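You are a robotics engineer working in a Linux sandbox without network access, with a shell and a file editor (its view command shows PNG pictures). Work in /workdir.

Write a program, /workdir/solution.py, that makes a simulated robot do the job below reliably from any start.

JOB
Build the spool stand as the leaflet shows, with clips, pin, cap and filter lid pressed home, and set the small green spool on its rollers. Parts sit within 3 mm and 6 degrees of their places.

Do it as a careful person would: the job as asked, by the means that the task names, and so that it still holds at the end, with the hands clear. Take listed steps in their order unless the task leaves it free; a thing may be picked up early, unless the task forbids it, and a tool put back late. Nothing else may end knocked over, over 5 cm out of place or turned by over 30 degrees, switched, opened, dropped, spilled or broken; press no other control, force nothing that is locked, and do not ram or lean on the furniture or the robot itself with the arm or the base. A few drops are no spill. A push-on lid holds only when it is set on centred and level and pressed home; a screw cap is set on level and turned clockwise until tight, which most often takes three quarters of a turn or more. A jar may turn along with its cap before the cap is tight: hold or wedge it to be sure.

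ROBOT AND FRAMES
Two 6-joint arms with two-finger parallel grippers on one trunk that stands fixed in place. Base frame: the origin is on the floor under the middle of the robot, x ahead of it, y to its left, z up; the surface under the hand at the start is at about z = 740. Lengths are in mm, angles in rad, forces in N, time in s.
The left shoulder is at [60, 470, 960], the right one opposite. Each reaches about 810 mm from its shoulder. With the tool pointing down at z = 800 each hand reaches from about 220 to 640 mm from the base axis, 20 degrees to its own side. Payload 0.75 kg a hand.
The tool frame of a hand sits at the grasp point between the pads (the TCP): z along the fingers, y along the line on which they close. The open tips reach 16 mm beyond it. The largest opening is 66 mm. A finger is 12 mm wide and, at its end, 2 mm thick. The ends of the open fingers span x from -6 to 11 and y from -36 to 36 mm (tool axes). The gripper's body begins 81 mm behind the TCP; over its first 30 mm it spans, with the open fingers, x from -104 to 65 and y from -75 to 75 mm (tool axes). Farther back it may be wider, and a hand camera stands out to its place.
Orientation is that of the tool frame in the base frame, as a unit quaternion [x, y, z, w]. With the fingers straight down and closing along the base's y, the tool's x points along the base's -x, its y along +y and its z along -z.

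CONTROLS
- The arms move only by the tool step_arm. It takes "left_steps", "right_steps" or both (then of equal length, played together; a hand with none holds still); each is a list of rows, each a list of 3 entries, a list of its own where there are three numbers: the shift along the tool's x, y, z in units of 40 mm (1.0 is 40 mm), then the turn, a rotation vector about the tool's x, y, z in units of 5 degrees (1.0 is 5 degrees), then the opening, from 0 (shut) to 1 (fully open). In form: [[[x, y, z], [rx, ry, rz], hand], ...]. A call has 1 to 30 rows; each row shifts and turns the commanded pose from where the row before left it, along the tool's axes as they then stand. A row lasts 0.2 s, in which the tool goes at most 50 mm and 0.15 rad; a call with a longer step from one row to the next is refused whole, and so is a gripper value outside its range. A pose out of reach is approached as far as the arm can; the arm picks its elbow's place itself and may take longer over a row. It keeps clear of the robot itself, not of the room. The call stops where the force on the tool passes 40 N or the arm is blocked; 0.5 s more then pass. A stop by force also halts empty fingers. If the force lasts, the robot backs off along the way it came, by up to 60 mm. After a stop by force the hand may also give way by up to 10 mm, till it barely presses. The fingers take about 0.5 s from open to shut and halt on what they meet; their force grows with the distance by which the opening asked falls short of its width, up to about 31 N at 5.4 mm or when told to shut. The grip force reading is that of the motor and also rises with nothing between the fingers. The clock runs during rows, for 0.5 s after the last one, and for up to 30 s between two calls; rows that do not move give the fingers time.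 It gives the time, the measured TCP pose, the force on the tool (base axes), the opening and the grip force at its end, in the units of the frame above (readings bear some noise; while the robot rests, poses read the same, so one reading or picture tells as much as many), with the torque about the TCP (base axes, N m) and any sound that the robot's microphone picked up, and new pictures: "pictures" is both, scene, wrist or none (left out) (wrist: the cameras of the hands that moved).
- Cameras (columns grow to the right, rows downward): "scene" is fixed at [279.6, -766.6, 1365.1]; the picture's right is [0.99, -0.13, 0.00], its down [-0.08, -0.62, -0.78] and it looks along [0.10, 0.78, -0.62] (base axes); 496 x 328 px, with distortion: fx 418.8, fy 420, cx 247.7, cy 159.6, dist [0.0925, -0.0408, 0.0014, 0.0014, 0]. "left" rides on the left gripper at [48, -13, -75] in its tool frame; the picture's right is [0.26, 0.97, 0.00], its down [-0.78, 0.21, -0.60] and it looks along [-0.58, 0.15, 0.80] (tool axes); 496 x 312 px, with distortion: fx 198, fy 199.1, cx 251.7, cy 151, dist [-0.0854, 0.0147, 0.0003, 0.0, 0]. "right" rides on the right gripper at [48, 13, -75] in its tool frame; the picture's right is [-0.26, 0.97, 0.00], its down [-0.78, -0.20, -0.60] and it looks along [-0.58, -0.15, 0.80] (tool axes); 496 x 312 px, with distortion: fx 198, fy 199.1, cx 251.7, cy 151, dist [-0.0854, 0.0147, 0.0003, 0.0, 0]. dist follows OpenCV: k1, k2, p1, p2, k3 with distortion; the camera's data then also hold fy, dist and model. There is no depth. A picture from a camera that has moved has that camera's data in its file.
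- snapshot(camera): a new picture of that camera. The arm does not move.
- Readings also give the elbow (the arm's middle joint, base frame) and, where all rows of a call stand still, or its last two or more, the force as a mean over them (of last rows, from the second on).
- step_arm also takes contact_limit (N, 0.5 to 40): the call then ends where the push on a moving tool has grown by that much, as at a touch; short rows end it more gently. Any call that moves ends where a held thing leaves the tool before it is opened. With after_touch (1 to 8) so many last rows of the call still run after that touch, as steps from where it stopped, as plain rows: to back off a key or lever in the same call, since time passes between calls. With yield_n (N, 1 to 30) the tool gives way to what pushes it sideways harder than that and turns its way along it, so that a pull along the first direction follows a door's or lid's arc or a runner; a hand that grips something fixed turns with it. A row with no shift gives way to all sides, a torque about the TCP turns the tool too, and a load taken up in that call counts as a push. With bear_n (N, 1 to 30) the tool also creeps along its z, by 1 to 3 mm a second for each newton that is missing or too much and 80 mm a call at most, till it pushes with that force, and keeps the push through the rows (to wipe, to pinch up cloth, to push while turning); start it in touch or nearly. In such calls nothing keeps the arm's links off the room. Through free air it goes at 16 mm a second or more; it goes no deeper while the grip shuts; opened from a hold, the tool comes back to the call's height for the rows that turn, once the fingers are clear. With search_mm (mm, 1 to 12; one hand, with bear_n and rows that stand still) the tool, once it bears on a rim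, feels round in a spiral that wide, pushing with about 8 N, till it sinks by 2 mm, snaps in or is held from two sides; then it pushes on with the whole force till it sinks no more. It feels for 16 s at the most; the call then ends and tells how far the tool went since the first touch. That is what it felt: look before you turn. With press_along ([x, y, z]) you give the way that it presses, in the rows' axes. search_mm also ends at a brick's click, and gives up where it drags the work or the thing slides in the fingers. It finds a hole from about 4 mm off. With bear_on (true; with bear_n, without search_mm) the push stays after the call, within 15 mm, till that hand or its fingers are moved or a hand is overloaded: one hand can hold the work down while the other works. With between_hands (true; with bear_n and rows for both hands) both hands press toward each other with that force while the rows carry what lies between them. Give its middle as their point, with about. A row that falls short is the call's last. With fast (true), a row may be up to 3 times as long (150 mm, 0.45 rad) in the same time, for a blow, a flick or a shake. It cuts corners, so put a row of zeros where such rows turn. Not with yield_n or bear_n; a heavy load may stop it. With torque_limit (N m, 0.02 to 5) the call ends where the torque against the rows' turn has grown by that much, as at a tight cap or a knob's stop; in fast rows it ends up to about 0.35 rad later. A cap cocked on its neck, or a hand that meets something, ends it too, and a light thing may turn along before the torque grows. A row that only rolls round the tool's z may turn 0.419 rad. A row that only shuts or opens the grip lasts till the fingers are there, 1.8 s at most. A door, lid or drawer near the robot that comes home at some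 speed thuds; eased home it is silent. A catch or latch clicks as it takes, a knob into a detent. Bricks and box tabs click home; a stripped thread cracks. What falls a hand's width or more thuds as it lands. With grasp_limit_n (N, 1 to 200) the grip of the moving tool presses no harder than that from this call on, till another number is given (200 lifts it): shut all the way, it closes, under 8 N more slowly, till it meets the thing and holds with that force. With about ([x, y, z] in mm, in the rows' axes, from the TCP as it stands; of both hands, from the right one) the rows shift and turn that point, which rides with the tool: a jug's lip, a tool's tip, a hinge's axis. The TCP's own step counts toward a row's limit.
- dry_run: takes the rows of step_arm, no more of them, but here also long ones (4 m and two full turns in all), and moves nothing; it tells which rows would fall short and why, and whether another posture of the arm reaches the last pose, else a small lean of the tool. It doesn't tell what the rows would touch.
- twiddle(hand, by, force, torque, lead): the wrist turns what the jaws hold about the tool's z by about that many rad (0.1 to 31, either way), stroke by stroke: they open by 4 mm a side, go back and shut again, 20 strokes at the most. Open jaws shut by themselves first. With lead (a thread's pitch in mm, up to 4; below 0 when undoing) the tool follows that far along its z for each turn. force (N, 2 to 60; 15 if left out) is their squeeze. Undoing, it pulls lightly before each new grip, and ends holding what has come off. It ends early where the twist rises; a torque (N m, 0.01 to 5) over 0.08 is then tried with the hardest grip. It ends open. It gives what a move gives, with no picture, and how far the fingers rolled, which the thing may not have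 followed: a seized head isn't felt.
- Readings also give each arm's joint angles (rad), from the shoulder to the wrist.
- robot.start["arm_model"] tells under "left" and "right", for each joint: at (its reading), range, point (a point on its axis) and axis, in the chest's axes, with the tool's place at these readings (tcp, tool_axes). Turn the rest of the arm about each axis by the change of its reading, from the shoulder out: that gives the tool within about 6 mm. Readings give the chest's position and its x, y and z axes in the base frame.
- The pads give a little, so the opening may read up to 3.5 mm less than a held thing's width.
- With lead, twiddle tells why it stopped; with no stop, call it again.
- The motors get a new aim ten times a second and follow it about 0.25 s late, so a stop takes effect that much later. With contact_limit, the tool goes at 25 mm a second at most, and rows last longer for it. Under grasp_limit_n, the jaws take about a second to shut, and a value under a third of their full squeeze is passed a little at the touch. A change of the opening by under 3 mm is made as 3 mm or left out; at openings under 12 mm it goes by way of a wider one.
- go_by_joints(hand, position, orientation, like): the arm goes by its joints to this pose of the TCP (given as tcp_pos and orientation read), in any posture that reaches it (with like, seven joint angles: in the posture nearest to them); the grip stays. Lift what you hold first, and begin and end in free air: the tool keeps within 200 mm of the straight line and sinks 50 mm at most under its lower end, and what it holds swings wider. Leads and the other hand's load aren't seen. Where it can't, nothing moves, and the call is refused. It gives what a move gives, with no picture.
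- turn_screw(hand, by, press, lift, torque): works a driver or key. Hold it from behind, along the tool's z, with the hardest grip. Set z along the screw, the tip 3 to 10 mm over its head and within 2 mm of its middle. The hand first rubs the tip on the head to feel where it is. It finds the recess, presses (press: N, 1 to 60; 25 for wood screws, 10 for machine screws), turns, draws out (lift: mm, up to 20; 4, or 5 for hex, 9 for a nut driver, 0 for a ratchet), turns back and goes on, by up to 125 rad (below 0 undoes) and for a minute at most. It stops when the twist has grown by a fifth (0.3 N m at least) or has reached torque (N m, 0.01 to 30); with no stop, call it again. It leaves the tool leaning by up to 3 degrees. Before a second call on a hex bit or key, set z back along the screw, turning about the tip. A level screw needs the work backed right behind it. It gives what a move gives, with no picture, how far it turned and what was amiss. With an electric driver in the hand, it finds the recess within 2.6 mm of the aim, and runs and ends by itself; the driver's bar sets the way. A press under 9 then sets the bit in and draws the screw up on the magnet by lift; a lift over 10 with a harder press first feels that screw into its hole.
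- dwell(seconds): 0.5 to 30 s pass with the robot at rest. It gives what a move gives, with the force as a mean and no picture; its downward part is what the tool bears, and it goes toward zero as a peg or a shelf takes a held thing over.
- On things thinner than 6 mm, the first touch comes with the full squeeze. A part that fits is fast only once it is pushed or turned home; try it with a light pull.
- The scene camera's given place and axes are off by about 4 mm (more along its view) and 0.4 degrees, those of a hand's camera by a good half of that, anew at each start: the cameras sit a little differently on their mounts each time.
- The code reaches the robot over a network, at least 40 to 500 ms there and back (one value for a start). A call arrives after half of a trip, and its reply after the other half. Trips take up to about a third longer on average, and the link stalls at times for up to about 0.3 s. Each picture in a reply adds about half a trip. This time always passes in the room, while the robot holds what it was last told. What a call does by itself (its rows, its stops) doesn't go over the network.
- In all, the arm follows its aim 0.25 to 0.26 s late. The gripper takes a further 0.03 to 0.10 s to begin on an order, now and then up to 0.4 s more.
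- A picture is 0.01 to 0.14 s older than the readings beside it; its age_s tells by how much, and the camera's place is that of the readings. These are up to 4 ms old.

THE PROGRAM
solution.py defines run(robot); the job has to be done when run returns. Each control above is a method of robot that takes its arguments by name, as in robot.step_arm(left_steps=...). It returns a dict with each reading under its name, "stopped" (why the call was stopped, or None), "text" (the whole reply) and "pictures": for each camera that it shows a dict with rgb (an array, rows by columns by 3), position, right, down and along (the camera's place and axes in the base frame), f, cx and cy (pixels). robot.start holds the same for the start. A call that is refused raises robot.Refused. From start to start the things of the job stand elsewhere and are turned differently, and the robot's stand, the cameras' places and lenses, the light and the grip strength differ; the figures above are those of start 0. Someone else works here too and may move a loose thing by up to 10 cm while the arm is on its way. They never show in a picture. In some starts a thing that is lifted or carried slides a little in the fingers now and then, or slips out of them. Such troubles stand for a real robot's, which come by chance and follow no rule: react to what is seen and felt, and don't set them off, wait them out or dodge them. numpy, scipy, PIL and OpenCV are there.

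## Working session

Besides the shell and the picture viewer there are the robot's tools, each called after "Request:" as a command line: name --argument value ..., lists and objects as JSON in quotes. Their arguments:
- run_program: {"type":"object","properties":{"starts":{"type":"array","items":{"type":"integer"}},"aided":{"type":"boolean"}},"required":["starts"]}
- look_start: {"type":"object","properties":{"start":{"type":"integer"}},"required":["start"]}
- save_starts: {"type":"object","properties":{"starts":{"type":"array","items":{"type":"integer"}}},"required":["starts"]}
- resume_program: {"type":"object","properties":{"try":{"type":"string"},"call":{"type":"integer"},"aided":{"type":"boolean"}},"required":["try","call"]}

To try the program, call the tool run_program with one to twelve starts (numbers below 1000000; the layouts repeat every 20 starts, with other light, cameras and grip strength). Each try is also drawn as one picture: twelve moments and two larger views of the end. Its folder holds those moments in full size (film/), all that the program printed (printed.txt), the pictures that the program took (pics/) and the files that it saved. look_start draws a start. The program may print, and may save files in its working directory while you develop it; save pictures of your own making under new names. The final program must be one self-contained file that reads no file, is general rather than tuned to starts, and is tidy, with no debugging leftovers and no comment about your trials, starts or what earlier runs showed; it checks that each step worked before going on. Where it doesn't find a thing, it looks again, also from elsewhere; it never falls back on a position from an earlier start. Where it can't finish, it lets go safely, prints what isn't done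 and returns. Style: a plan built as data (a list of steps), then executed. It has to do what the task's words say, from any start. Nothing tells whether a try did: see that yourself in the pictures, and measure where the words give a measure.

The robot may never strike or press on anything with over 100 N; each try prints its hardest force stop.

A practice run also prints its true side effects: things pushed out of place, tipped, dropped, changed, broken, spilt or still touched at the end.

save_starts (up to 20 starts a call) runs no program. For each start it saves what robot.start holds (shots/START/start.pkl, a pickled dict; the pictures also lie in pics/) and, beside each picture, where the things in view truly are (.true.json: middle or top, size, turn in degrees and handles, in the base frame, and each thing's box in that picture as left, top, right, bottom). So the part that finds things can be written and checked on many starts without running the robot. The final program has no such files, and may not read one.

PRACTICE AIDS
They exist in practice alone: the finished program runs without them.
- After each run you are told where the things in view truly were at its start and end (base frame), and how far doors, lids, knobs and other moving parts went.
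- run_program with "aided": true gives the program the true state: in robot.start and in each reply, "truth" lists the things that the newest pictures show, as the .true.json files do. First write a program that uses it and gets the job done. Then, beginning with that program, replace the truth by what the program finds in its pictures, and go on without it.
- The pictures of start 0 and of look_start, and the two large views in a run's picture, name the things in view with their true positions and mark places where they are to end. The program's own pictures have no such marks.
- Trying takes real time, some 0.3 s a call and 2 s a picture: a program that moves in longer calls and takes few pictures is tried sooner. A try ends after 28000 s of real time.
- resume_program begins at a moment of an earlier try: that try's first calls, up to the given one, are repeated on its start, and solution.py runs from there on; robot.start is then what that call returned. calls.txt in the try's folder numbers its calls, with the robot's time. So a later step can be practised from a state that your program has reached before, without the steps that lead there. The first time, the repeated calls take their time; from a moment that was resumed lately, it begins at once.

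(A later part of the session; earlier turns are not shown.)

```bash
cd /workdir && cat src/a_head.py src/b_colour.py src/c_solid.py src/d_shapes.py
```

```text
"""Builds the spool stand with two arms, guided by the hand cameras.

Lengths are in mm, angles in rad unless a name says degrees; poses are 4x4 matrices.
"""
from contextlib import suppress
from dataclasses import dataclass

import cv2
import numpy as np
from scipy import ndimage, sparse
from scipy.sparse.csgraph import dijkstra
from scipy.spatial import ConvexHull
from scipy.spatial.transform import Rotation

# ---------------------------------------------------------------- poses

DEG = np.pi / 180
X, Y, Z = np.eye(3)


def pose(position=(0, 0, 0), turn=(0, 0, 0)):
    """A pose from a position and a rotation vector or matrix."""
    turn = np.asarray(turn, float)
    T = np.eye(4)
    T[:3, :3] = turn if turn.ndim == 2 else cv2.Rodrigues(turn)[0]
    T[:3, 3] = position
    return T


def shift(x=0.0, y=0.0, z=0.0):
    return pose((x, y, z))


def spin(axis, angle):
    return pose(turn=np.asarray(axis, float) * angle)


def inverse(T):
    return pose(-T[:3, :3].T @ T[:3, 3], T[:3, :3].T)


def carry(T, points):
    return np.asarray(points, float) @ T[:3, :3].T + T[:3, 3]


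def rotvec(T):
    return Rotation.from_matrix(T[:3, :3]).as_rotvec()


def gap(A, B):
    """Shift and turn, in the outer axes, that take pose A to pose B."""
    return np.r_[B[:3, 3] - A[:3, 3], rotvec(B[:3, :3] @ A[:3, :3].T)]


def nudge(T, step):
    """Pose T shifted and turned about its own origin, in the outer axes."""
    return pose(T[:3, 3] + step[:3], pose(turn=step[3:])[:3, :3] @ T[:3, :3])


def heading(T):
    return np.arctan2(T[1, 0], T[0, 0])


def flat(x, y, z, yaw=0.0):
    return pose((x, y, z), Z * yaw)


def wrap(angle, period=2 * np.pi):
    return (angle + period / 2) % period - period / 2


def skew(v):
    return np.cross(np.eye(3), v)


def unit(v):
    return v / np.maximum(np.linalg.norm(v, axis=-1, keepdims=True), 1e-12)


# ---------------------------------------------------------------- colours

COLOURS = {
    "black": (0.10, 0.10, 0.10), "grey": (0.48, 0.49, 0.51), "white": (0.9, 0.9, 0.9), "steel": (0.5, 0.5, 0.5),
    "wood": (0.72, 0.62, 0.45), "orange": (0.60, 0.31, 0.15), "red": (0.66, 0.20, 0.19),
    "purple": (0.29, 0.17, 0.44), "blue": (0.21, 0.37, 0.66), "teal": (0.20, 0.53, 0.56),
    "yellow": (0.72, 0.64, 0.21), "green": (0.19, 0.46, 0.22),
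}
COLOUR = {name: index for index, name in enumerate(COLOURS)}
PALETTE = np.array(list(COLOURS.values()))
GAMMA = 2.2


def wood_colour(rgb):
    """The table's colour in a picture, or None where too little of it shows."""
    hue, saturation, value = cv2.split(cv2.cvtColor(rgb, cv2.COLOR_RGB2HSV))
    wooden = (hue > 24) & (hue < 75) & (saturation > 0.25) & (saturation < 0.62) & (value > 0.3)
    return np.median(rgb[wooden], 0) if wooden.mean() > 0.03 else None


def name_colours(rgb):
    """The index of the nearest colour for each pixel of a balanced picture."""
    smooth = cv2.GaussianBlur(rgb, (0, 0), 0.8)
    labels = (unit(smooth) @ unit(PALETTE).T).argmax(-1)
    value = smooth.max(-1)
    plain = (labels <= COLOUR["steel"]) | (value < np.where(labels == COLOUR["wood"], 0.42, 0.1))
    around = cv2.medianBlur(np.uint8(np.minimum(value, 0.55) * 255), 45) / 255
    dark = value < np.maximum(0.25, 0.75 * around)
    shade = np.select([dark, value < 0.66], [COLOUR["black"], COLOUR["grey"]], COLOUR["white"])
    return np.where(plain, shade, labels).astype(np.uint8)


# ---------------------------------------------------------------- solids


@dataclass
class Solid:
    """A box or a cylinder (along its own z), possibly cut out of its shape."""
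    round: bool
    at: np.ndarray
    half: np.ndarray
    colour: str = None
    cut: bool = False
    edges: str = "all"

    @property
    def corners(self):
        return carry(self.at, (np.indices((2, 2, 2)).reshape(3, -1).T * 2 - 1) * self.half)

    def distance(self, points):
        """How far points (shape axes) lie outside; negative within."""
        local = np.abs(carry(inverse(self.at), points))
        if self.round:
            local = np.c_[np.hypot(local[:, 0], local[:, 1]), 0 * local[:, 0], local[:, 2]]
        beyond = local - self.half
        return np.linalg.norm(np.maximum(beyond, 0), axis=1) + np.minimum(beyond.max(1), 0)

    def span(self, origin, rays):
        """Where rays enter and leave, and the normals there (shape axes)."""
        R = self.at[:3, :3]
        o, d = (origin - self.at[:3, 3]) @ R, rays @ R
        d = np.where(np.abs(d) < 1e-9, 1e-9, d)
        near, far = (-np.sign(d) * self.half - o) / d, (np.sign(d) * self.half - o) / d
        if self.round:
            a, b = d[:, 0] ** 2 + d[:, 1] ** 2, d[:, :2] @ o[:2]
            root = b * b - a * (o[:2] @ o[:2] - self.half[0] ** 2)
            root = np.where(root > 0, np.sqrt(np.abs(root)), -1e6)
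            near[:, :2], far[:, :2] = ((-b - root) / a)[:, None], ((-b + root) / a)[:, None]
        ends = []
        for t, axis, sign in ((near.max(1), near.argmax(1), -1), (far.min(1), far.argmin(1), 1)):
            normal = np.eye(3)[axis] * np.sign(d) * sign
            if self.round:
                normal = np.where(axis[:, None] < 2, unit((o + d * t[:, None]) * (1, 1, 0)), normal)
            ends += [t, normal @ R.T]
        return ends

    def outline(self, eye, spacing):
        """Points and tangents (shape axes) on the edges and, seen from eye, on the limbs."""
        points, tangents = [], []
        levels = (1,) if self.edges == "top" else (1, -1)
        if self.round:
            a = strokes(2 * np.pi * self.half[0], spacing) * np.pi
            for level in levels:
                points.append(np.c_[np.cos(a), np.sin(a), np.full(len(a), level)])
                tangents.append(np.c_[-np.sin(a), np.cos(a), 0 * a])
            o = carry(inverse(self.at), eye)
            ratio = self.half[0] / max(np.hypot(o[0], o[1]), 1e-6)
            if ratio < 1 and self.edges == "all" and not self.cut:
                s = strokes(2 * self.half[2], spacing)
                for a in np.arctan2(o[1], o[0]) + np.array([1, -1]) * np.arccos(ratio):
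                    points.append(np.c_[np.full(len(s), np.cos(a)), np.full(len(s), np.sin(a)), s])
                    tangents.append(np.tile(Z, (len(s), 1)))
        else:
            for axis in range(3 if self.edges == "all" else 2):
                s = strokes(2 * self.half[axis], spacing)
                for u in (1, -1):
                    for v in levels:
                        points.append(np.insert(np.tile([u, v], (len(s), 1)).astype(float), axis, s, 1))
                        tangents.append(np.tile(np.eye(3)[axis], (len(s), 1)))
        return carry(self.at, np.vstack(points) * self.half), np.vstack(tangents) @ self.at[:3, :3].T


class Hull:
    """The convex solid that wraps some points."""
    cut, edges, colour = False, "all", None

    def __init__(self, points):
        hull = ConvexHull(points)
        self.corners, self.planes = hull.points, hull.equations
        self.ridges = [self.corners[np.delete(hull.simplices[a], k)]
                       for a, beside in enumerate(hull.neighbors) for k, b in enumerate(beside)
                       if a < b and self.planes[a, :3] @ self.planes[b, :3] < 0.99]

    def span(self, origin, rays):
        towards = rays @ self.planes[:, :3].T
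        t = -(self.planes[:, :3] @ origin + self.planes[:, 3]) / np.where(np.abs(towards) < 1e-9, 1e-9, towards)
        near, far = np.where(towards < 0, t, -1e9), np.where(towards < 0, 1e9, t)
        return near.max(1), self.planes[near.argmax(1), :3], far.min(1), self.planes[far.argmin(1), :3]

    def outline(self, eye, spacing):
        points = [a + (b - a) * (strokes(np.linalg.norm(b - a), spacing)[:, None] + 1) / 2 for a, b in self.ridges]
        return np.vstack(points), np.repeat([unit(b - a) for a, b in self.ridges], list(map(len, points)), 0)


def strokes(length, spacing):
    """Evenly spaced places between -1 and 1 along a line of this length."""
    count = max(2, int(length / spacing))
    return (np.arange(count) + 0.5) / count * 2 - 1


def box(x, y, z, **more):
    """A box from its extents along the three axes."""
    extent = np.array([x, y, z], float)
    return Solid(False, pose(extent.mean(1)), np.diff(extent)[:, 0] / 2, **more)


def post(diameter, z, x=0.0, y=0.0, **more):
    """An upright cylinder."""
    return Solid(True, shift(x, y, np.mean(z)), np.array([diameter, diameter, z[1] - z[0]]) / 2, **more)


def shaft(diameter, y, **more):
    """A cylinder along y."""
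    at = shift(y=np.mean(y)) @ spin(X, -np.pi / 2)
    return Solid(True, at, np.array([diameter, diameter, y[1] - y[0]]) / 2, **more)


def both(half):
    return -half, half


@dataclass
class Shape:
    colour: str
    solids: list

    def __post_init__(self):
        self.corners = np.vstack([solid.corners for solid in self.solids])
        self.low, self.high = self.corners.min(0), self.corners.max(0)
        self.middle, self.radius = (self.low + self.high) / 2, np.linalg.norm(self.high - self.low) / 2
        for solid in self.solids:
            solid.colour = solid.colour or self.colour

    def hit(self, origin, rays):
        """Distance, normal and colour index where each ray first meets the shape."""
        depth, normal, colour = np.full(len(rays), np.inf), np.zeros_like(rays), np.zeros(len(rays), int)
        cuts = [s.span(origin, rays) for s in self.solids if s.cut]
        for solid in self.solids:
            if solid.cut:
                continue
            t, n, leave, _ = solid.span(origin, rays)
            for start, _, end, wall in cuts:
                within = (start <= t + 1e-3) & (t < end)
                t, n = np.where(within, end, t), np.where(within[:, None], -wall, n)
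            first = (t < leave - 1e-3) & (t > 0) & (t < depth)
            depth[first], normal[first], colour[first] = t[first], n[first], COLOUR[solid.colour]
        return depth, normal, colour


def cast(placed, rays):
    """First hit of camera rays on (shape, pose in the camera's frame) pairs."""
    depth, normal = np.full(len(rays), np.inf), np.zeros_like(rays)
    owner, colour = np.full(len(rays), -1), np.full(len(rays), COLOUR["grey"])
    for index, (shape, T) in enumerate(placed):
        centre = carry(T, shape.middle)
        close = np.flatnonzero(centre @ centre - (rays @ centre) ** 2 < shape.radius ** 2)
        if len(close):
            t, n, c = shape.hit(inverse(T)[:3, 3], rays[close] @ T[:3, :3])
            first = t < depth[close]
            at = close[first]
            depth[at], normal[at], owner[at], colour[at] = t[first], n[first] @ T[:3, :3].T, index, c[first]
    return depth, normal, owner, colour


# ---------------------------------------------------------------- the parts

TABLE_Z, TRAY_Z, DECK_Z = 740.0, 744.0, 760.0
CRADLE_X, SLOT_Y, POT_X, PIN_X, NOTCH_X = -47.5, 34.0, 51.5, 100.5, 38.0
FINGER_TIP = np.array([[10.4, -0.1, 15.3], [0.4, -0.1, 15.3], [10.4, 1.7, 15.3], [0.4, 1.7, 15.3]])
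FINGER_WAIST = np.array([[23.5, 5.7, -44], [-21.1, 5.9, -44], [21.8, 28.6, -44], [-10, 20, -44]])
FINGER_ROOT = np.array([[x, y, z] for x, z in ((24, -43), (29, -47), (28.5, -52), (17.5, -72), (-3, -72), (-21, -55), (-20, -43))
                        for y in (8 + x / 7.5, 27.2)])


def rounded_plate(x, y, z, corner, **more):
    posts = [post(2 * corner, z, u * (x - corner), v * (y - corner), **more) for u in (1, -1) for v in (1, -1)]
    return [box(both(x), both(y - corner), z, **more), box(both(x - corner), both(y), z, **more)] + posts


def make_shapes():
    """Wheels have their origin on their axis, the base on its top face, the others in the middle of their foot."""
    hole = dict(cut=True, edges="top")
    neck = (FINGER_TIP + FINGER_WAIST) / 2
    fingers = {(name, side): Shape("black", [Hull(np.vstack(ends) * (1, side, 1))])
               for name, ends in (("tip", (FINGER_TIP, neck)), ("blade", (neck, FINGER_WAIST))) for side in (1, -1)}
    return {
        **fingers,
        "base": Shape("white", rounded_plate(122.5, 50, (-20, 0), 10.5, edges="top") + [
            box((CRADLE_X - 50, CRADLE_X + 50), (y - 4.2, y + 4.2), (-14, 0), **hole) for y in both(SLOT_Y)] + [
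            post(31, (-14, 0), POT_X, **hole), post(8.6, (-14, 0), PIN_X, **hole)]),
        "cheek": Shape("orange", [box(both(49.5), both(3.8), (0, 52))] + [
            box((x - 4.4, x + 4.4), both(3.8), (30.7, 52), cut=True) for x in both(NOTCH_X)]),
        "roller": Shape("purple", [shaft(22, both(25.5)), shaft(28, (25.5, 28.5)), shaft(28, (-28.5, -25.5)),
                                   shaft(8, both(40), colour="steel", edges="none")]),
        "clip": Shape("blue", [box(both(8.8), both(7), (10, 24)), box(both(4.2), both(3.6), (0, 10), edges="none")]),
        "pot": Shape("teal", [post(30, (0, 34)), post(24, (3, 34), **hole)]),
        "wad": Shape("yellow", [post(22, (0, 30))]),
        "lid": Shape("teal", [post(36, (0, 16))]),
        "pin": Shape("steel", [post(8, (0, 40))]),
        "holder": Shape("black", [box(both(7), both(7), (0, 14)), post(8, (14, 40), colour="steel", edges="none")]),
        "pulley": Shape("red", [post(32, (0, 3.6)), post(26, (3.6, 10.4)), post(32, (10.4, 14)),
                                post(9, (0, 14), **hole)]),
        "cap": Shape("yellow", [post(16, (0, 15))]),
        "spool": Shape("green", [shaft(140, (19.5, 22.5), colour="black"), shaft(140, (-22.5, -19.5), colour="black"),
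                                 shaft(128, both(19.5), edges="none")]),
    }


SHAPES = make_shapes()
REST_HEIGHT = {"base": DECK_Z, "roller": TRAY_Z + 14, "spool": TRAY_Z + 70}
SYMMETRY = {"base": 360, "cheek": 180, "roller": 180, "clip": 180, "spool": 180, "holder": 90}
```

```bash
cd /workdir && cat src/e_view.py src/f_arm.py src/g_belief.py
```

```text
# ---------------------------------------------------------------- pictures


class View:
    """One hand camera's picture, balanced so that the table has its known colour."""

    def __init__(self, picture, cast_colour=None):
        rgb = np.ascontiguousarray(picture["rgb"][..., :3], np.float32) / 255
        wood = wood_colour(rgb)
        self.cast_colour = next(c for c in (cast_colour, wood, COLOURS["wood"]) if c is not None)
        rgb = rgb * np.float32(np.divide(COLOURS["wood"], self.cast_colour))
        if wood is not None:
            rgb *= np.sum(self.cast_colour) / wood.sum()
        self.labels, self.light = name_colours(rgb), rgb ** GAMMA
        self.size = np.array(rgb.shape[1::-1])
        self.focal = np.array([picture["f"], picture.get("fy", picture["f"])], float)
        self.centre = np.array([picture["cx"], picture["cy"]], float)
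        self.dist = np.array(picture.get("dist", np.zeros(5)), float)
        axes = np.c_[picture["right"], picture["down"], picture["along"]]
        self.reported = pose(picture["position"], Rotation.from_matrix(axes).as_matrix())
        self.hidden = np.zeros(rgb.shape[:2], np.uint8)

    def bend(self, xy):
        k1, k2, p1, p2, k3 = self.dist
        x, y = xy[..., 0], xy[..., 1]
        r = x * x + y * y
        radial = 1 + r * (k1 + r * (k2 + r * k3))
        return np.stack([x * radial + 2 * p1 * x * y + p2 * (r + 2 * x * x),
                         y * radial + 2 * p2 * x * y + p1 * (r + 2 * y * y)], -1)

    def project(self, points):
        """Pixels of points given in the camera's frame."""
        xy = np.clip(points[..., :2] / np.maximum(points[..., 2:], 1e-3), -3, 3)
        return self.bend(xy) * self.focal + self.centre

    def rays(self, pixels):
        """Unit rays through pixels, in the camera's frame."""
        goal = (np.asarray(pixels, float) - self.centre) / self.focal
        xy = goal.copy()
        for _ in range(8):
            xy += goal - self.bend(xy)
        return unit(np.concatenate([xy, np.ones_like(xy[..., :1])], -1))

    def hide(self, triangles, margin):
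        """Marks the pixels that these triangles (camera's frame) cover."""
        sides = np.roll(triangles, -1, 1) - triangles
        outlines = triangles[:, :, None] + sides[:, :, None] * np.linspace(0, 1, 6, False)[:, None]
        for outline in np.rint(self.project(outlines.reshape(len(triangles), -1, 3))).astype(np.int32):
            cv2.fillPoly(self.hidden, [outline], 1)
            cv2.polylines(self.hidden, [outline], True, 1, 2 * margin + 1)

    def shows(self, pixels, margin=2):
        """Which pixels lie in the picture and are not hidden."""
        inside = ((pixels >= margin) & (pixels <= self.size - 1 - margin)).all(-1)
        return inside & (self.read(self.hidden, pixels) == 0)

    def read(self, image, pixels):
        at = np.clip(np.rint(pixels).astype(int), 0, self.size - 1)
        return image[at[..., 1], at[..., 0]]

    def sample(self, pixels):
        grid = np.asarray(pixels, np.float32).reshape(len(pixels), -1, 2)
        found = cv2.remap(self.light, grid, None, cv2.INTER_CUBIC, borderMode=cv2.BORDER_REPLICATE)
        return found.reshape(pixels.shape[:-1] + (3,))


@dataclass
class Edges:
    """Model points that should lie on edges in a picture, and how those edges should look."""
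    points: np.ndarray
    normals: np.ndarray
    outward: np.ndarray
    filters: np.ndarray = None
    signed: np.ndarray = None
    found: np.ndarray = None
    strength: np.ndarray = None

    def search(self, view, T, reach):
        """Looks up to reach pixels to either side of each model point for its edge in the picture."""
        pixels = view.project(carry(T, self.points))
        steps = np.arange(-reach - 1.5, reach + 1.6, 0.5)
        lines = pixels[:, None] + steps[:, None] * self.normals[:, None]
        aside = self.normals[:, None, ::-1] * (1, -1)
        colours = sum(view.sample(lines + k * aside) for k in (-1, 0, 1)) / 3
        profile = (colours * self.filters[:, None]).sum(-1)
        slope = (profile[:, 4:] - profile[:, :-4]) + (profile[:, 3:-1] - profile[:, 1:-3])
        slope = np.where(self.signed[:, None], slope, np.abs(slope)) * view.shows(lines[:, 2:-2])
        steps, middle = steps[3:-3], slope[:, 1:-1]
        grain = 0.004 + 0.05 * np.linalg.norm(colours[:, 3:-3], axis=-1)
        clear = np.clip(middle / grain - 1, 0, None) * (middle >= slope[:, :-2]) * (middle > slope[:, 2:])
        best = (np.sqrt(clear) * np.exp(-0.5 * (steps / (0.9 * reach)) ** 2)).argmax(1)
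        rows = np.arange(len(best))
        low, top, high = slope[rows, best], slope[rows, best + 1], slope[rows, best + 2]
        offset = steps[best] + 0.25 * (high - low) / np.maximum(2 * top - low - high, 1e-6)
        self.strength = np.minimum(clear[rows, best] / 2.5, 1)
        self.found = pixels + np.clip(offset, -reach - 1, reach + 1)[:, None] * self.normals

    def misses(self, view, T):
        """How far each found edge lies from its model point (pixels), and the slope of that by a twist of T."""
        seen = carry(T, self.points)
        pixels = view.project(seen)
        slopes = np.stack([((view.project(seen + 0.01 * a) - pixels) * self.normals).sum(1) * 100
                           for a in (X, Y, Z)], 1)
        return ((self.found - pixels) * self.normals).sum(1), np.c_[slopes, np.cross(seen, slopes)]

    def agreement(self, view, T):
        """The share of the model's edges that the picture bears out."""
        return np.mean((np.abs(self.misses(view, T)[0]) < 1.0) & (self.strength > 0.1))


def visible_edges(view, placed, index, spacing=2.5):
    """The edges of placed[index] that the camera sees, given everything else that is placed."""
    shape, T = placed[index]
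    step = max(0.7, spacing * np.linalg.norm(carry(T, shape.middle)) / view.focal[0])
    outlines = [solid.outline(inverse(T)[:3, 3], step) for solid in shape.solids if solid.edges != "none"]
    points, tangents = (np.vstack(part) for part in zip(*outlines))
    seen = carry(T, points)
    pixels = view.project(seen)
    way = view.project(seen + 0.1 * tangents @ T[:3, :3].T) - pixels
    normals = unit(way[:, ::-1] * (1, -1))
    keep = (seen[:, 2] > 10) & (np.linalg.norm(way, axis=1) * seen[:, 2] > 0.03 * view.focal[0])
    keep &= view.shows(pixels + 2 * normals) & view.shows(pixels - 2 * normals)
    points, pixels, normals, reach = points[keep], pixels[keep], normals[keep], np.linalg.norm(seen[keep], axis=1)
    probes = pixels + np.array([-0.1, 0.1, -1.6, 1.6])[:, None, None] * normals
    depth, facing, owner, colour = (found.reshape((4, len(points)) + found.shape[1:])
                                    for found in cast(placed, view.rays(probes.reshape(-1, 2))))
    slack = 1.0 + 0.012 * reach
    own = (owner[:2] == index) & (np.abs(depth[:2] - reach) < slack)
    keep = own.any(0) & (depth[:2].min(0) > reach - slack) & (colour[:2] == colour[2:]).all(0)
    backdrop = view.read(view.labels, pixels + np.array([-5, 5])[:, None, None] * normals) == COLOUR["wood"]
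    colour = np.where((owner[:2] < 0) & (backdrop | (shape.colour == "white")), COLOUR["wood"], colour[:2])
    before, after = PALETTE[colour] ** GAMMA
    contrast, brighter = unit(after) - unit(before), (after - before).sum(1)
    tinted = np.linalg.norm(contrast, axis=1) > 0.2
    crease = (facing[0] * facing[1]).sum(1) < 0.6
    keep &= (colour[0] != colour[1]) | ((crease | ~own.all(0)) & (colour[0] != COLOUR["black"]))
    keep &= tinted | (((facing[:2] * facing[2:]).sum(-1) > 0.5) | (owner[:2] != index)).all(0)
    on_black = (colour == COLOUR["black"]).any(0)
    tinted &= ~on_black
    sign = np.where(on_black | (np.abs(brighter) > 1.0), np.sign(brighter), 0)
    if shape.colour == "white":
        own &= facing[:2] @ T[:3, 2] > 0.9
        keep &= own.any(0)
        sign = np.where(own[1], 1, -1)
    filters = np.where(tinted[:, None], unit(contrast), unit(before + after) * np.where(sign < 0, -1, 1)[:, None])
    outward = own[0].astype(float) - own[1]
    return Edges(*(part[keep] for part in (points, normals, outward, filters, tinted | (sign != 0))))


@dataclass
class Patch:
    """How well a shape's silhouette covers its colour in a picture, once shifted."""
    overlap: float = 0.0
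    area: float = 0.0
    share: float = 0.0
    pixel: np.ndarray = None
    point: np.ndarray = None

    def __bool__(self):
        return self.pixel is not None

    @property
    def reach(self):
        """How far its edges may still lie from those in the picture."""
        return 4 + 0.16 * np.sqrt(self.area)


def match_patch(view, placed, index, radius):
    """Slides the silhouette of placed[index] by up to radius pixels onto the pixels of its colour."""
    shape, T = placed[index]
    corners = view.project(carry(T, shape.corners))
    rim = 3 + 0.05 * min(np.ptp(corners, axis=0).max(), 150)
    low, high = np.maximum(corners.min(0) - rim, -20), np.minimum(corners.max(0) + rim, view.size + 20)
    if (high - low < 4).any() or carry(T, shape.middle)[2] < 20:
        return Patch()
    stride = max(1, int(np.sqrt(np.prod(high - low) / 1500)))
    pad, low = int(radius / stride) + 1, np.rint(low)
    columns, rows = ((high - low) / stride).astype(int) + 1
    wide = low + stride * np.stack(np.meshgrid(np.arange(-pad, columns + pad), np.arange(-pad, rows + pad)), -1)
    pixels = wide[pad:-pad, pad:-pad].reshape(-1, 2)
    rays = view.rays(pixels)
    depth, facing, owner, colour = cast(placed, rays)
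    alike = colour == COLOUR[shape.colour]
    own = alike & (owner == index)
    if shape.colour == "white":
        own &= np.abs(carry(inverse(T), rays * np.where(own, depth, 0)[:, None])[:, 2]) < 0.5
    if own.sum() < 6:
        return Patch()
    inner = np.float32(own).reshape(rows, columns)
    ring = cv2.dilate(inner, np.ones((2 * int(rim / stride) + 3,) * 2)) * ~alike.reshape(rows, columns)
    shown, right = view.shows(wide, 0), view.read(view.labels, wide) == COLOUR[shape.colour]
    hits, lacks, strays = (cv2.matchTemplate(np.float32(image), np.float32(mask), cv2.TM_CCORR) for image, mask in (
        (shown & right, inner), (shown & ~right, inner), (shown & right, ring)))
    shifts = stride * np.stack(np.meshgrid(*[np.arange(-pad, pad + 1)] * 2), -1)
    worth = hits - lacks - strays - 0.1 * np.sqrt(own.sum()) * np.linalg.norm(shifts, axis=-1) / stride
    best = np.unravel_index(worth.argmax(), worth.shape)
    middle = np.flatnonzero(own)[np.linalg.norm(pixels[own] - pixels[own].mean(0), axis=1).argmin()]
    seen = hits[best] + lacks[best]
    return Patch(hits[best] / max(seen + strays[best], 1), seen * stride ** 2, seen / own.sum(),
                 pixels[middle] + shifts[best], carry(inverse(T), rays[middle] * depth[middle]))


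# ---------------------------------------------------------------- arm kinematics

UPPER_ARM, ELBOW_BEND, FOREARM, HAND_LENGTH = 305.93, 0.1958, 300.0, 199.8
JOINT_RANGES = np.array([[-3.05, 3.05], [-1.81, 1.22], [0.04, 3.1], [-3.05, 3.05], [0.25, 2.19], [-3.05, 3.05]])
JOINT_SPARE = np.array([0.05, 0.04, 0.5, 0.1, 0.08, 0.15])


def shoulder(side):
    return np.array([60.0, 470.0 if side == "left" else -470.0, 960.0])


def links(side, q):
    """The frames that the six joints turn, and the tool's pose."""
    T, frames = pose(shoulder(side)), []
    for axis, angle, length in zip((Z, Y, Y, Z, Y, Z), q + (0, ELBOW_BEND, -ELBOW_BEND, 0, 0, 0),
                                   (0, UPPER_ARM, FOREARM, 0, 0, HAND_LENGTH)):
        T = T @ spin(axis, angle)
        frames.append((T[:3, 3], T[:3, :3] @ axis))
        T = T @ shift(z=length)
    return frames, T


def tool_pose(side, q):
    return links(side, q)[1]


def joint_twists(side, q):
    """Shift of the origin and turn, in the base frame, for each joint's turn (one per column)."""
    return np.array([np.r_[np.cross(point, axis), axis] for point, axis in links(side, q)[0]]).T


def joints_for(side, T):
    """Joint angles for a tool pose, with the elbow up; too far a pose gives a straight arm."""
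    wrist = T[:3, 3] - T[:3, 2] * HAND_LENGTH - shoulder(side)
    far = min(np.linalg.norm(wrist), UPPER_ARM + FOREARM - 0.01)
    swing, dip = np.arctan2(wrist[1], wrist[0]), np.arctan2(np.hypot(*wrist[:2]), wrist[2])
    upper, fore = (np.arccos(np.clip((a * a + far * far - b * b) / (2 * a * far), -1, 1))
                   for a, b in ((UPPER_ARM, FOREARM), (FOREARM, UPPER_ARM)))
    M = (spin(Z, swing) @ spin(Y, dip + fore))[:3, :3].T @ T[:3, :3]
    return np.array([swing, dip - upper - ELBOW_BEND, upper + fore + ELBOW_BEND, np.arctan2(M[1, 2], M[0, 2]),
                     np.arccos(np.clip(M[2, 2], -1, 1)), np.arctan2(M[2, 1], -M[2, 0])])


def within_reach(side, T):
    """Whether the arm takes this pose with something to spare at each joint."""
    q = joints_for(side, T)
    return bool(((q > JOINT_RANGES[:, 0] + JOINT_SPARE) & (q < JOINT_RANGES[:, 1] - JOINT_SPARE)).all())


def downward(yaw, lean=0.0):
    """The tool pointing down with its camera looking along yaw, its tips leaning that way."""
    return spin(Z, yaw) @ spin(Y, np.pi - lean)


# ---------------------------------------------------------------- estimates


def spread(shift_mm, turn_degrees):
    """Standard deviations of a pose."""
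    return np.r_[np.broadcast_to(shift_mm, 3), np.broadcast_to(turn_degrees, 3) * DEG]


class Belief:
    """One joint Gaussian over the errors of all estimates, six numbers each."""

    def __init__(self):
        self.members, self.cov = [], np.zeros((0, 0))

    def slot(self, member):
        start = 6 * self.members.index(member)
        return slice(start, start + 6)

    def reset(self, member, sigma):
        """Forgets what was known of a member, or takes it in."""
        if member not in self.members:
            self.members.append(member)
            self.cov = np.pad(self.cov, (0, 6))
        self.fade(member, 0.0)
        self.doubt(member, sigma)

    def fade(self, member, kept):
        self.cov[self.slot(member)] *= kept
        self.cov[:, self.slot(member)] *= kept

    def doubt(self, member, sigma):
        self.cov[self.slot(member), self.slot(member)] += np.diag(np.square(sigma))

    def drop(self, member):
        kept = np.delete(np.arange(len(self.cov)), self.slot(member))
        self.cov = self.cov[np.ix_(kept, kept)]
        self.members.remove(member)

    def hand_over(self, body, carrier):
        """From now on the body moves with another carrier."""
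        twists, T = self.twists(body), body.pose
        body.carrier, body.value = carrier, T if carrier is None else inverse(carrier.pose) @ T
        change = np.eye(len(self.cov))
        change[self.slot(body)] = np.linalg.solve(body.twists()[0][1], twists - self.twists(carrier))
        self.cov = change @ self.cov @ change.T

    def correct(self, step):
        for member, part in zip(self.members, step.reshape(-1, 6)):
            member.correct(part)

    def save(self):
        return list(self.members), self.cov.copy(), [member.value for member in self.members]

    def restore(self, saved):
        self.members, self.cov = list(saved[0]), saved[1].copy()
        for member, value in zip(self.members, saved[2]):
            member.value = value

    def twists(self, thing):
        """The twist of a body or hand in the base frame by each of the estimated numbers."""
        twists = np.zeros((6, len(self.cov)))
        while thing is not None:
            for member, part in thing.twists():
                if member in self.members:
                    twists[:, self.slot(member)] += part
            thing = thing.carrier
        return twists

    def slopes(self, camera, body):
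        """The twist of a body in a camera's frame by each of the estimated numbers."""
        return adjoint(inverse(camera.pose)) @ (self.twists(body) - self.twists(camera))


def adjoint(T):
    """Takes twists (shift of the origin, turn) out of the frame that T places."""
    return np.block([[T[:3, :3], skew(T[:3, 3]) @ T[:3, :3]], [np.zeros((3, 3)), T[:3, :3]]])


@dataclass(eq=False)
class Angles:
    """What has to be added to an arm's joint readings."""
    value: np.ndarray

    def correct(self, step):
        self.value = self.value + step


@dataclass(eq=False)
class Body:
    """A thing with its pose in the frame of what carries it: a hand, another body, or None for the room."""
    kind: object
    value: np.ndarray
    carrier: object = None

    @property
    def pose(self):
        return self.value if self.carrier is None else self.carrier.pose @ self.value

    @property
    def position(self):
        return self.pose[:3, 3]

    @property
    def shape(self):
        return SHAPES[self.kind]

    def correct(self, step):
        self.value = nudge(self.value, step)

    def twists(self):
        return [(self, adjoint(self.pose @ pose(turn=self.value[:3, :3].T)))]
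```

```bash
cd /workdir && cat src/h_hand.py src/i_sight.py src/j_ground.py
```

```text
# ---------------------------------------------------------------- hands

FULL_OPENING = 66.0
OFFSET_SIGMA = np.array([0.8, 0.8, 0.8, 2.5, 2.5, 3.0]) * DEG
SLACK_SIGMA = np.array([0.6, 0.8, 0.8, 2.5, 2.5, 2.5]) * 1e-3
DRAG = np.array([[0, -16, -4, 0, -2, -2], [4, 12.5, 6.5, 0, 0, 3]]).T * 1e-3
STIFFNESS = np.array([70, 280, 280, 33, 110, 15]) * 1e3
DRAG_NOISE = np.array([1.0, 2.0, 3.0, 3.0, 4.0, 3.0]) * 1e-3


class Hand:
    """One arm: its readings, its estimated true pose, and moves that allow for the joints' friction."""
    carrier = None

    def __init__(self, robot, side, belief):
        self.robot, self.side, self.belief = robot, side, belief
        self.offsets, self.slack = Angles(np.zeros(6)), Angles(np.zeros(6))
        belief.reset(self.offsets, OFFSET_SIGMA)
        belief.reset(self.slack, SLACK_SIGMA)
        self.joints, self.mount, self.cast_colour = None, None, None
        self.snapped = self.lost = False
        self.take(robot.start)
        self.command, self.grip, self.adrift = self.reading, FULL_OPENING, True
        self.drag, self.drag_cov = DRAG.copy(), np.tile(np.diag([4e-3, 1e-3]) ** 2, (6, 1, 1))
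        self.mount = inverse(self.reading) @ self.view.reported
        self.cast_colour = self.view.cast_colour
        self.camera = Body(None, self.mount, self)
        belief.reset(self.camera, spread(3.0, 0.35))
        self.fingers = [Body((name, side), np.eye(4), self) for name in ("tip", "blade") for side in (1, -1)]

    @property
    def pose(self):
        return tool_pose(self.side, self.joints + self.offsets.value + self.slack.value)

    @property
    def position(self):
        return self.pose[:3, 3]

    def twists(self):
        twists = joint_twists(self.side, self.joints + self.offsets.value)
        return [(self.offsets, twists), (self.slack, twists)]

    def take(self, reply):
        """Takes in the readings and the picture of a reply."""
        self.reply, self.view = reply, None
        self.snapped |= "snap" in reply.get("text", "").partition("heard:")[2].partition("\n")[0]
        self.lost |= "left the tool" in reply.get("text", "")
        self.opening, self.squeeze = reply[self.side + "_opening"], reply[self.side + "_finger_force"]
        self.force = np.array(reply.get(self.side + "_mean force", reply[self.side + "_contact_force"]))
        turn = Rotation.from_quat(reply[self.side + "_orientation"]).as_matrix()
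        if self.side in (reply.get("pictures") or {}):
            self.view = View(reply["pictures"][self.side], self.cast_colour)
            if self.mount is not None:
                turn = (self.view.reported @ inverse(self.mount))[:3, :3]
        self.reading = pose(reply[self.side + "_tcp_pos"], turn)
        before, self.joints = self.joints, joints_for(self.side, self.reading)
        if before is not None:
            kept = np.exp(-np.linalg.norm(self.joints - before) / 0.25)
            self.slack.value = self.slack.value * kept
            self.belief.fade(self.slack, kept)
            self.belief.doubt(self.slack, SLACK_SIGMA * np.sqrt(1 - kept ** 2))
        return reply

    def aim(self, goal):
        """The joint readings at which the tool truly has this pose."""
        return joints_for(self.side, goal) - self.offsets.value - self.slack.value

    def send(self, commands, look=False, **options):
        """Plays commanded poses as rows, one pose each."""
        for first in range(0, len(commands), 30):
            rows, played = [], [self.command] + commands[first:first + 30]
            for last, command in zip(played, played[1:]):
                step = inverse(last) @ command
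                rows.append([list(step[:3, 3] / 40), list(rotvec(step) / DEG / 5), self.grip / FULL_OPENING])
            pictures = {"pictures": "wrist"} if look and first + 30 >= len(commands) else {}
            reply = self.take(self.robot.step_arm(**{self.side + "_steps": rows}, **pictures, **options))
            self.command = played[-1]
            if reply["stopped"] or "out of reach" in reply["text"]:
                self.command = min((nudge(a, gap(a, b) * t) for a, b in zip(played, played[1:])
                                    for t in np.linspace(0, 1, 21)),
                                   key=lambda T: np.linalg.norm(T[:3, 3] - self.reading[:3, 3]))
                if "measured one" in reply["text"]:
                    self.command = self.resting_command()
                self.drag_cov[:, 0, 0] += 5e-3 ** 2
                self.adrift = True
                return False
        return True

    def resting_command(self):
        """The command under which the arm, on its way down, would come to rest where it is."""
        return tool_pose(self.side, self.joints + self.drag @ (1, 0) + self.drag[:, 1] * (0, 0.7, 0.7, 0, 0, 0))

    def path(self, start, goal, speed):
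        """Poses that take the wrist straight to a goal, rolling the way round that it allows."""
        a, b = joints_for(self.side, start), joints_for(self.side, goal)
        roll = (b[0] - a[0]) - (b[5] - a[5]) - (b[3] * np.cos(b[4]) - a[3] * np.cos(a[4]))
        roll += wrap(heading(goal) - heading(start) - roll)
        start, goal = start @ shift(z=-HAND_LENGTH), goal @ shift(z=-HAND_LENGTH)
        step = gap(start, pose(goal[:3, 3], (spin(Z, -roll) @ goal)[:3, :3]))
        count = int(max(np.linalg.norm(step[:3]), 300 * np.hypot(roll, np.linalg.norm(step[3:]))) / (0.2 * speed)) + 1
        return [nudge(nudge(start, step * t), np.r_[0, 0, 0, 0, 0, roll * t]) @ shift(z=HAND_LENGTH)
                for t in np.arange(1, count + 1) / count]

    def go(self, *goals, speed=150.0, look=False, free=True, push=0.0, **options):
        """Moves through true tool poses, leading each joint by as much as its friction holds it back."""
        start, joints, commands, way = self.pose, self.joints, [], np.zeros(6)
        give = np.r_[-Z, np.cross(self.position, -Z)] @ joint_twists(self.side, joints) * push / STIFFNESS
        for goal in goals:
            for T in self.path(start, goal, speed):
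                aim = self.aim(T)
                way, joints = np.clip(0.5 * way + (aim - joints) / 1e-3, -1, 1), aim
                way[0] /= 1 + min(4, ((aim[0] - self.joints[0]) / 0.03) ** 2)
                commands += self.bridge(commands[-1] if commands else self.command,
                                        tool_pose(self.side, aim + give + self.drag[:, 0] + way * self.drag[:, 1]))
            start = goal
        before = self.joints
        arrived = self.send(commands + commands[-1:], look, **options)
        if arrived and free and not push:
            self.learn_drag(way, np.abs(self.joints - before).max())
        return arrived

    @staticmethod
    def bridge(last, command):
        """The command, in as many rows as its distance from the last one asks for."""
        step = gap(last, command)
        count = int(max(np.linalg.norm(step[:3]) / 48, np.linalg.norm(step[3:]) / 0.145)) + 1
        return [nudge(last, step * (k + 1) / count) for k in range(count)]

    def learn_drag(self, way, travel):
        """Updates each joint's sag and friction from how far it came to rest behind its command."""
        behind = joints_for(self.side, self.command) - self.joints
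        for drag, cov, lag, sign, noise in zip(self.drag, self.drag_cov, behind, way, DRAG_NOISE):
            cov += np.diag([(0.015 * travel) ** 2 + (0.6 * noise) ** 2, (0.001 * travel) ** 2])
            slope = np.array([1.0, sign])
            gain = cov @ slope / (slope @ cov @ slope + noise ** 2)
            drag += gain * (lag - slope @ drag)
            cov -= np.outer(gain, slope @ cov)

    def settle(self, goal, within, tries=4, look=False):
        """Goes to a pose and corrects until the readings put the tool near enough to it."""
        for _ in range(tries):
            self.go(goal, speed=80.0)
            if (np.abs(gap(self.pose, goal)[:3]) < within).all():
                break
        if look:
            self.snapshot()

    def bear(self, force, look=False, rows=2, **options):
        """Pushes straight down with this force."""
        self.send([self.command] * rows, look, bear_n=force, press_along=list(-self.pose[2, :3]), **options)
        self.command, self.adrift = self.resting_command(), True

    def resync(self):
        """In free air: makes the robot's commanded pose a known one again."""
        with suppress(self.robot.Refused):
            self.take(self.robot.go_by_joints(hand=self.side, position=list(self.command[:3, 3]),
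                                              orientation=list(Rotation.from_matrix(self.command[:3, :3]).as_quat())))
            self.adrift = False

    def snapshot(self):
        self.send([self.command], look=True)

    def set_grip(self, opening, look=False, **options):
        self.grip = float(np.clip(opening, 0, FULL_OPENING))
        if not opening:
            self.snapped = self.lost = False
        self.send([self.command] * 3, look, **options)


# ---------------------------------------------------------------- seeing

RESTING = spread((25, 25, 0.3), (0.2, 0.2, 10))
SHOVED = spread((25, 25, 0), (0, 0, 10))
LEAST_AGREEMENT = {"base": 0.8, "holder": 0.4}
WORK_ZONE = np.array([[230, -620], [680, 680]])


class Sight:
    """Finds things in the hands' pictures, and refines their poses together with the arms' calibration."""

    def __init__(self, belief):
        self.belief, self.vacated = belief, []
        self.worth = 0  # dev

    @property
    def bodies(self):
        return [member for member in self.belief.members if isinstance(member, Body) and member.kind]

    def of_kind(self, kind):
        return [body for body in self.bodies if body.kind == kind]

    def placed(self, hand, first):
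        """All shapes in the camera's frame, that of the given body first."""
        to_camera = inverse(hand.camera.pose)
        others = [body for body in self.bodies + hand.fingers if body is not first]
        return [(body.shape, to_camera @ body.pose) for body in [first] + others]

    @staticmethod
    def mask_fingers(hand, parts=(FINGER_ROOT,)):
        hand.view.hidden[:] = 0
        for finger in hand.fingers:
            finger.value = shift(y=finger.kind[1] * hand.opening / 2)
        for tip in hand.fingers[:2]:
            for points in parts:
                corners = carry(inverse(hand.camera.value) @ tip.value, points * (1, tip.kind[1], 1))
                hand.view.hide(corners[ConvexHull(points).simplices], 2)

    def mask_whole_fingers(self, hand):
        self.mask_fingers(hand, (FINGER_ROOT, np.vstack([FINGER_TIP, FINGER_WAIST])))

    def solve(self, hand, sightings, rounds, scale):
        """Gauss-Newton steps on what the picture shows; returns the information about all estimates."""
        for _ in range(rounds):
            matrix, pull = self.prior.copy(), -self.prior @ self.moved
            for body, edges in sightings:
                miss, slopes = edges.misses(hand.view, inverse(hand.camera.pose) @ body.pose)
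                weight = edges.strength / (1 + (miss / scale) ** 2) / max(0.6, scale) ** 2
                slopes = np.c_[slopes, edges.outward]
                H, g = slopes.T @ (slopes * weight[:, None]), slopes.T @ (weight * miss)
                bloom = H[:6, 6] / (H[6, 6] + 0.35 ** -2)
                A = self.belief.slopes(hand.camera, body)
                matrix += A.T @ (H[:6, :6] - np.outer(bloom, H[6, :6])) @ A
                pull += A.T @ (g[:6] - bloom * g[6])
            step = np.linalg.solve(matrix, pull)
            self.belief.correct(step)
            self.moved += step
        return matrix

    def fit(self, hand, patches, reach):
        """Pulls bodies onto their patches and then onto their edges; returns how well the worst one agrees."""
        self.prior, self.moved = np.linalg.inv(self.belief.cov), np.zeros(len(self.belief.cov))
        sightings = [(body, Edges(np.tile(patch.point, (2, 1)), np.eye(2), np.zeros(2), strength=np.full(2, 8.0),
                                  found=np.tile(patch.pixel, (2, 1)))) for body, patch in patches.items() if patch]
        matrix = self.solve(hand, sightings, 3, 6.0)
        for reach in [*np.geomspace(reach, 2, 1 + round(1.5 * np.log2(reach / 2))), 2]:
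            sightings = []
            for body in patches:
                placed = self.placed(hand, body)
                sightings.append((body, visible_edges(hand.view, placed, 0)))
                if len(sightings[-1][1].points) < 8:
                    return 0.0
                sightings[-1][1].search(hand.view, placed[0][1], reach)
            matrix = self.solve(hand, sightings, 3, 0.22 * reach)
        cov = np.linalg.inv(matrix)
        self.belief.cov, self.sightings = (cov + cov.T) / 2, sightings
        self.surprise = self.moved @ self.prior @ self.moved
        if self.surprise > 45:
            return 0.0
        return min(edges.agreement(hand.view, inverse(hand.camera.pose) @ body.pose) for body, edges in sightings)

    def blur(self, hand, body):
        """How uncertain the place of a body in the picture is, in pixels."""
        middle = carry(inverse(hand.camera.pose) @ body.pose, body.shape.middle)
        slopes = np.c_[np.eye(3), -skew(middle)] @ self.belief.slopes(hand.camera, body)
        across = (np.eye(3) - np.outer(unit(middle), unit(middle))) @ slopes
        return np.sqrt(np.trace(across @ self.belief.cov @ across.T)) * hand.view.focal[0] / max(middle[2], 30)

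    def calibrate_camera(self, hand):
        """Places the camera on the hand by the tips of the empty fingers; tells whether they showed clearly."""
        self.mask_fingers(hand)
        saved = self.belief.save()
        patches = {tip: match_patch(hand.view, self.placed(hand, tip), 0, 16) for tip in hand.fingers[:2]}
        if all(patches.values()) and self.fit(hand, patches, 5) > 0.75:
            return True
        self.belief.restore(saved)
        return False

    def track(self, hand, body, drift=None):
        """Refines a body by the newest picture, if need be allowing for a drift; tells whether it was seen."""
        self.worth = 0  # dev
        if hand.view is None:
            return False
        self.mask_fingers(hand)
        saved = self.belief.save()
        for doubt in [np.zeros(6)] + ([] if drift is None else [drift]):
            self.belief.doubt(body, doubt)
            blur = self.blur(hand, body)
            patch = match_patch(hand.view, self.placed(hand, body), 0, min(3 * blur + 4, 60))
            if patch.overlap > 0.3 and patch.area > 25:
                reach = np.clip(2 * blur + 2, 3, patch.reach)
                self.worth = self.fit(hand, {body: patch if blur > 2.5 else None}, reach)
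                if self.worth > LEAST_AGREEMENT.get(body.kind, 0.5):
                    return True
            self.belief.restore(saved)
        return False

    def missing(self, hand, body):
        """Whether the picture plainly shows that a body is not where it is believed to be."""
        if hand.view is None:
            return False
        self.mask_whole_fingers(hand)
        patch = match_patch(hand.view, self.placed(hand, body), 0, min(3 * self.blur(hand, body) + 4, 30))
        return patch.area > 60 and patch.share > 0.6 and patch.overlap < 0.25

    def crowded(self, body):
        """Whether a body stands where another one is, or a holder where a part was taken from."""
        others = [other.position for other in self.bodies if other is not body]
        if body.kind == "holder":
            others += self.vacated
        return any(np.linalg.norm((other - body.position)[:2]) < (28 if body.kind == "holder" else 14) for other in others)

    def discover(self, hand, kinds):
        """Takes in the things of these kinds, all of one colour, that show in the picture and are not known yet."""
        self.mask_whole_fingers(hand)
        view, found = hand.view, []
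        mask = np.uint8((view.labels == COLOUR[SHAPES[kinds[0]].colour]) & (view.hidden == 0))
        _, blobs, stats, centres = cv2.connectedComponentsWithStats(
            cv2.morphologyEx(mask, cv2.MORPH_OPEN, np.ones((3, 3))))
        for blob in 1 + np.argsort(-stats[1:, 4])[:30]:
            rays = view.rays(np.argwhere(blobs == blob)[::1 + stats[blob, 4] // 100, ::-1])
            to_camera = inverse(hand.camera.pose)
            if np.mean(cast([(body.shape, to_camera @ body.pose) for body in self.bodies], rays)[2] >= 0) > 0.3:
                continue
            guesses = [guess for kind in kinds for guess in self.guesses(hand, kind, centres[blob], stats[blob, 4])]
            best, saved = None, self.belief.save()
            for body, patch in guesses:
                self.belief.reset(body, RESTING)
                agreement = self.fit(hand, {body: patch}, patch.reach)
                patch = match_patch(view, self.placed(hand, body), 0, 1)
                if (agreement > LEAST_AGREEMENT.get(body.kind, 0.5) and patch.overlap > 0.5 and patch.share > 0.5
                        and not self.crowded(body) and (best is None or agreement * patch.overlap > best[0])):
                    best = agreement * patch.overlap, body, self.belief.save()
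                self.belief.restore(saved)
            if best:
                self.belief.restore(best[2])
                found.append(best[1])
                log('found', best[1].kind, best[1].position, '%.2f' % best[0])  # dev
        return found

    def guesses(self, hand, kind, pixel, area):
        """The likeliest poses in which a thing of this kind, standing as it should, could make a blob of colour."""
        shape, view, camera = SHAPES[kind], hand.view, hand.camera.pose
        height = REST_HEIGHT.get(kind, TRAY_Z)
        ray = camera[:3, :3] @ view.rays(pixel)
        distance = (height + shape.solids[0].at[2, 3] - camera[2, 3]) / min(ray[2], -1e-3)
        x, y, _ = camera[:3, 3] + ray * distance
        radius = shape.radius * view.focal[0] / distance
        in_zone = (WORK_ZONE[0] < (x, y)).all() and ((x, y) < WORK_ZONE[1]).all()
        if not (in_zone and 0.05 < area / radius ** 2 < 8 and distance < (600 if kind == "base" else 380)):
            return []
        if kind == "holder":
            ring = pixel + 1.1 * radius * np.array([[np.cos(a), np.sin(a)] for a in np.arange(40) * 9 * DEG])
            disc = view.read(view.labels, pixel + np.linspace(0, 1.1, 12)[:, None, None] * (ring - pixel))
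            if (np.mean(view.shows(ring) & (view.read(view.labels, ring) == COLOUR["grey"])) < 0.8
                    or np.mean(disc > COLOUR["steel"]) > 0.02):
                return []
        guesses = []
        for yaw in range(0, min(SYMMETRY.get(kind, 1), 180), 15 if shape.radius > 30 else 30):
            body = Body(kind, flat(x, y, height, yaw * DEG))
            guesses.append((body, match_patch(view, self.placed(hand, body), 0, 4 + 0.5 * radius)))
        guesses = [guess for guess in sorted(guesses, key=lambda guess: -guess[1].overlap)[:2] if guess[1].overlap > 0.3]
        if kind == "base":
            turned = [Body(kind, body.value @ spin(Z, np.pi)) for body, _ in guesses]
            guesses += [(body, match_patch(view, self.placed(hand, body), 0, 4 + 0.5 * radius)) for body in turned]
        return [guess for guess in guesses if guess[1]]


# ---------------------------------------------------------------- room on the table

CELL, MAP_CORNER, MAP_SIZE = 4.0, np.array([140.0, -340.0]), (150, 190)
BASE_RIM = np.array([[x, y] for x in np.linspace(-114, 114, 13) for y in both(50)]
                    + [[x, y] for x in both(122.5) for y in np.linspace(-42, 42, 5)])


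def spots(places, points):
    """Where points of the base come to lie for each of its places (x, y, yaw)."""
    turned = np.exp(1j * places[..., 2:]) * (points[:, 0] + 1j * points[:, 1])
    return places[..., None, :2] + np.stack([turned.real, turned.imag], -1)


class Ground:
    """A map of the bare table, over which the base can slide."""

    def __init__(self):
        self.shots, self.room = [], None

    def add(self, hand, base):
        self.shots.append((hand, hand.joints, hand.view, hand.view.hidden.copy(), base and base.pose))

    def draw(self):
        """Works out, for each cell, how far it is to anything that is not bare table."""
        cells = np.c_[np.indices(MAP_SIZE).reshape(2, -1).T * CELL + MAP_CORNER, np.full(np.prod(MAP_SIZE), TABLE_Z)]
        bare = np.zeros(len(cells), bool)
        for hand, joints, view, hidden, base in self.shots:
            seen = carry(inverse(tool_pose(hand.side, joints + hand.offsets.value) @ hand.camera.value), cells)
            pixels = view.project(seen)
            near = (seen[:, 2] > 20) & (np.linalg.norm(seen, axis=1) < 480)
            bare |= near & view.shows(pixels) & (view.read(view.labels * (1 - hidden), pixels) == COLOUR["wood"])
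            if base is not None:
                bare |= (np.abs(carry(inverse(base), cells)[:, :2]) < (126, 54)).all(1)
        self.room = CELL * (ndimage.distance_transform_edt(ndimage.binary_closing(bare.reshape(MAP_SIZE), iterations=2))
                            - 0.5)

    def room_at(self, points):
        return ndimage.map_coordinates(self.room, np.moveaxis((points - MAP_CORNER) / CELL, -1, 0), order=1)

    def route(self, start, drawback):
        """Places (x, y, yaw) along which the base slides to where the drawback is least."""
        strides, counts = np.array([8, 8, 5 * DEG]), np.array([26, 26, 56])
        places = start + strides * (np.moveaxis(np.indices(2 * counts + 1), 0, -1) - counts)
        middle = self.room_at(places[..., :2]) > 40
        room = np.full(middle.shape, -1.0)
        room[middle] = self.room_at(spots(places[middle], BASE_RIM)).min(-1)
        away = np.abs((places - start) / strides).max(-1)
        open_ = room > np.where(away < 4, min(room[tuple(counts)] - 1, 4), 4)
        toll = 1 + np.clip(16 - room, 0, None) ** 2 / 20 + np.clip(places[..., 0] - 380, 0, None) / 60
        index = np.arange(room.size).reshape(room.shape)
        ends = np.hstack([np.stack([np.delete(index, k, axis).ravel() for k in (0, -1)]) for axis in range(3)])
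        ends = ends[:, open_.ravel()[ends].all(0)]
        cost, before = dijkstra(sparse.csr_matrix((toll.ravel()[ends].mean(0), ends), (room.size,) * 2), False,
                                index[tuple(counts)], return_predecessors=True)
        places, reached = places.reshape(-1, 3), np.flatnonzero(np.isfinite(cost))
        tight = np.clip(12 - room.ravel()[reached], 0, None)
        nodes = [reached[(drawback(places[reached]) + 0.6 * tight + 0.02 * cost[reached]).argmin()]]
        while before[nodes[-1]] >= 0:
            nodes.append(before[nodes[-1]])
        return ndimage.uniform_filter1d(np.pad(places[nodes[::-1]], ((1, 1), (0, 0)), "edge"), 3, 0, mode="nearest")
```

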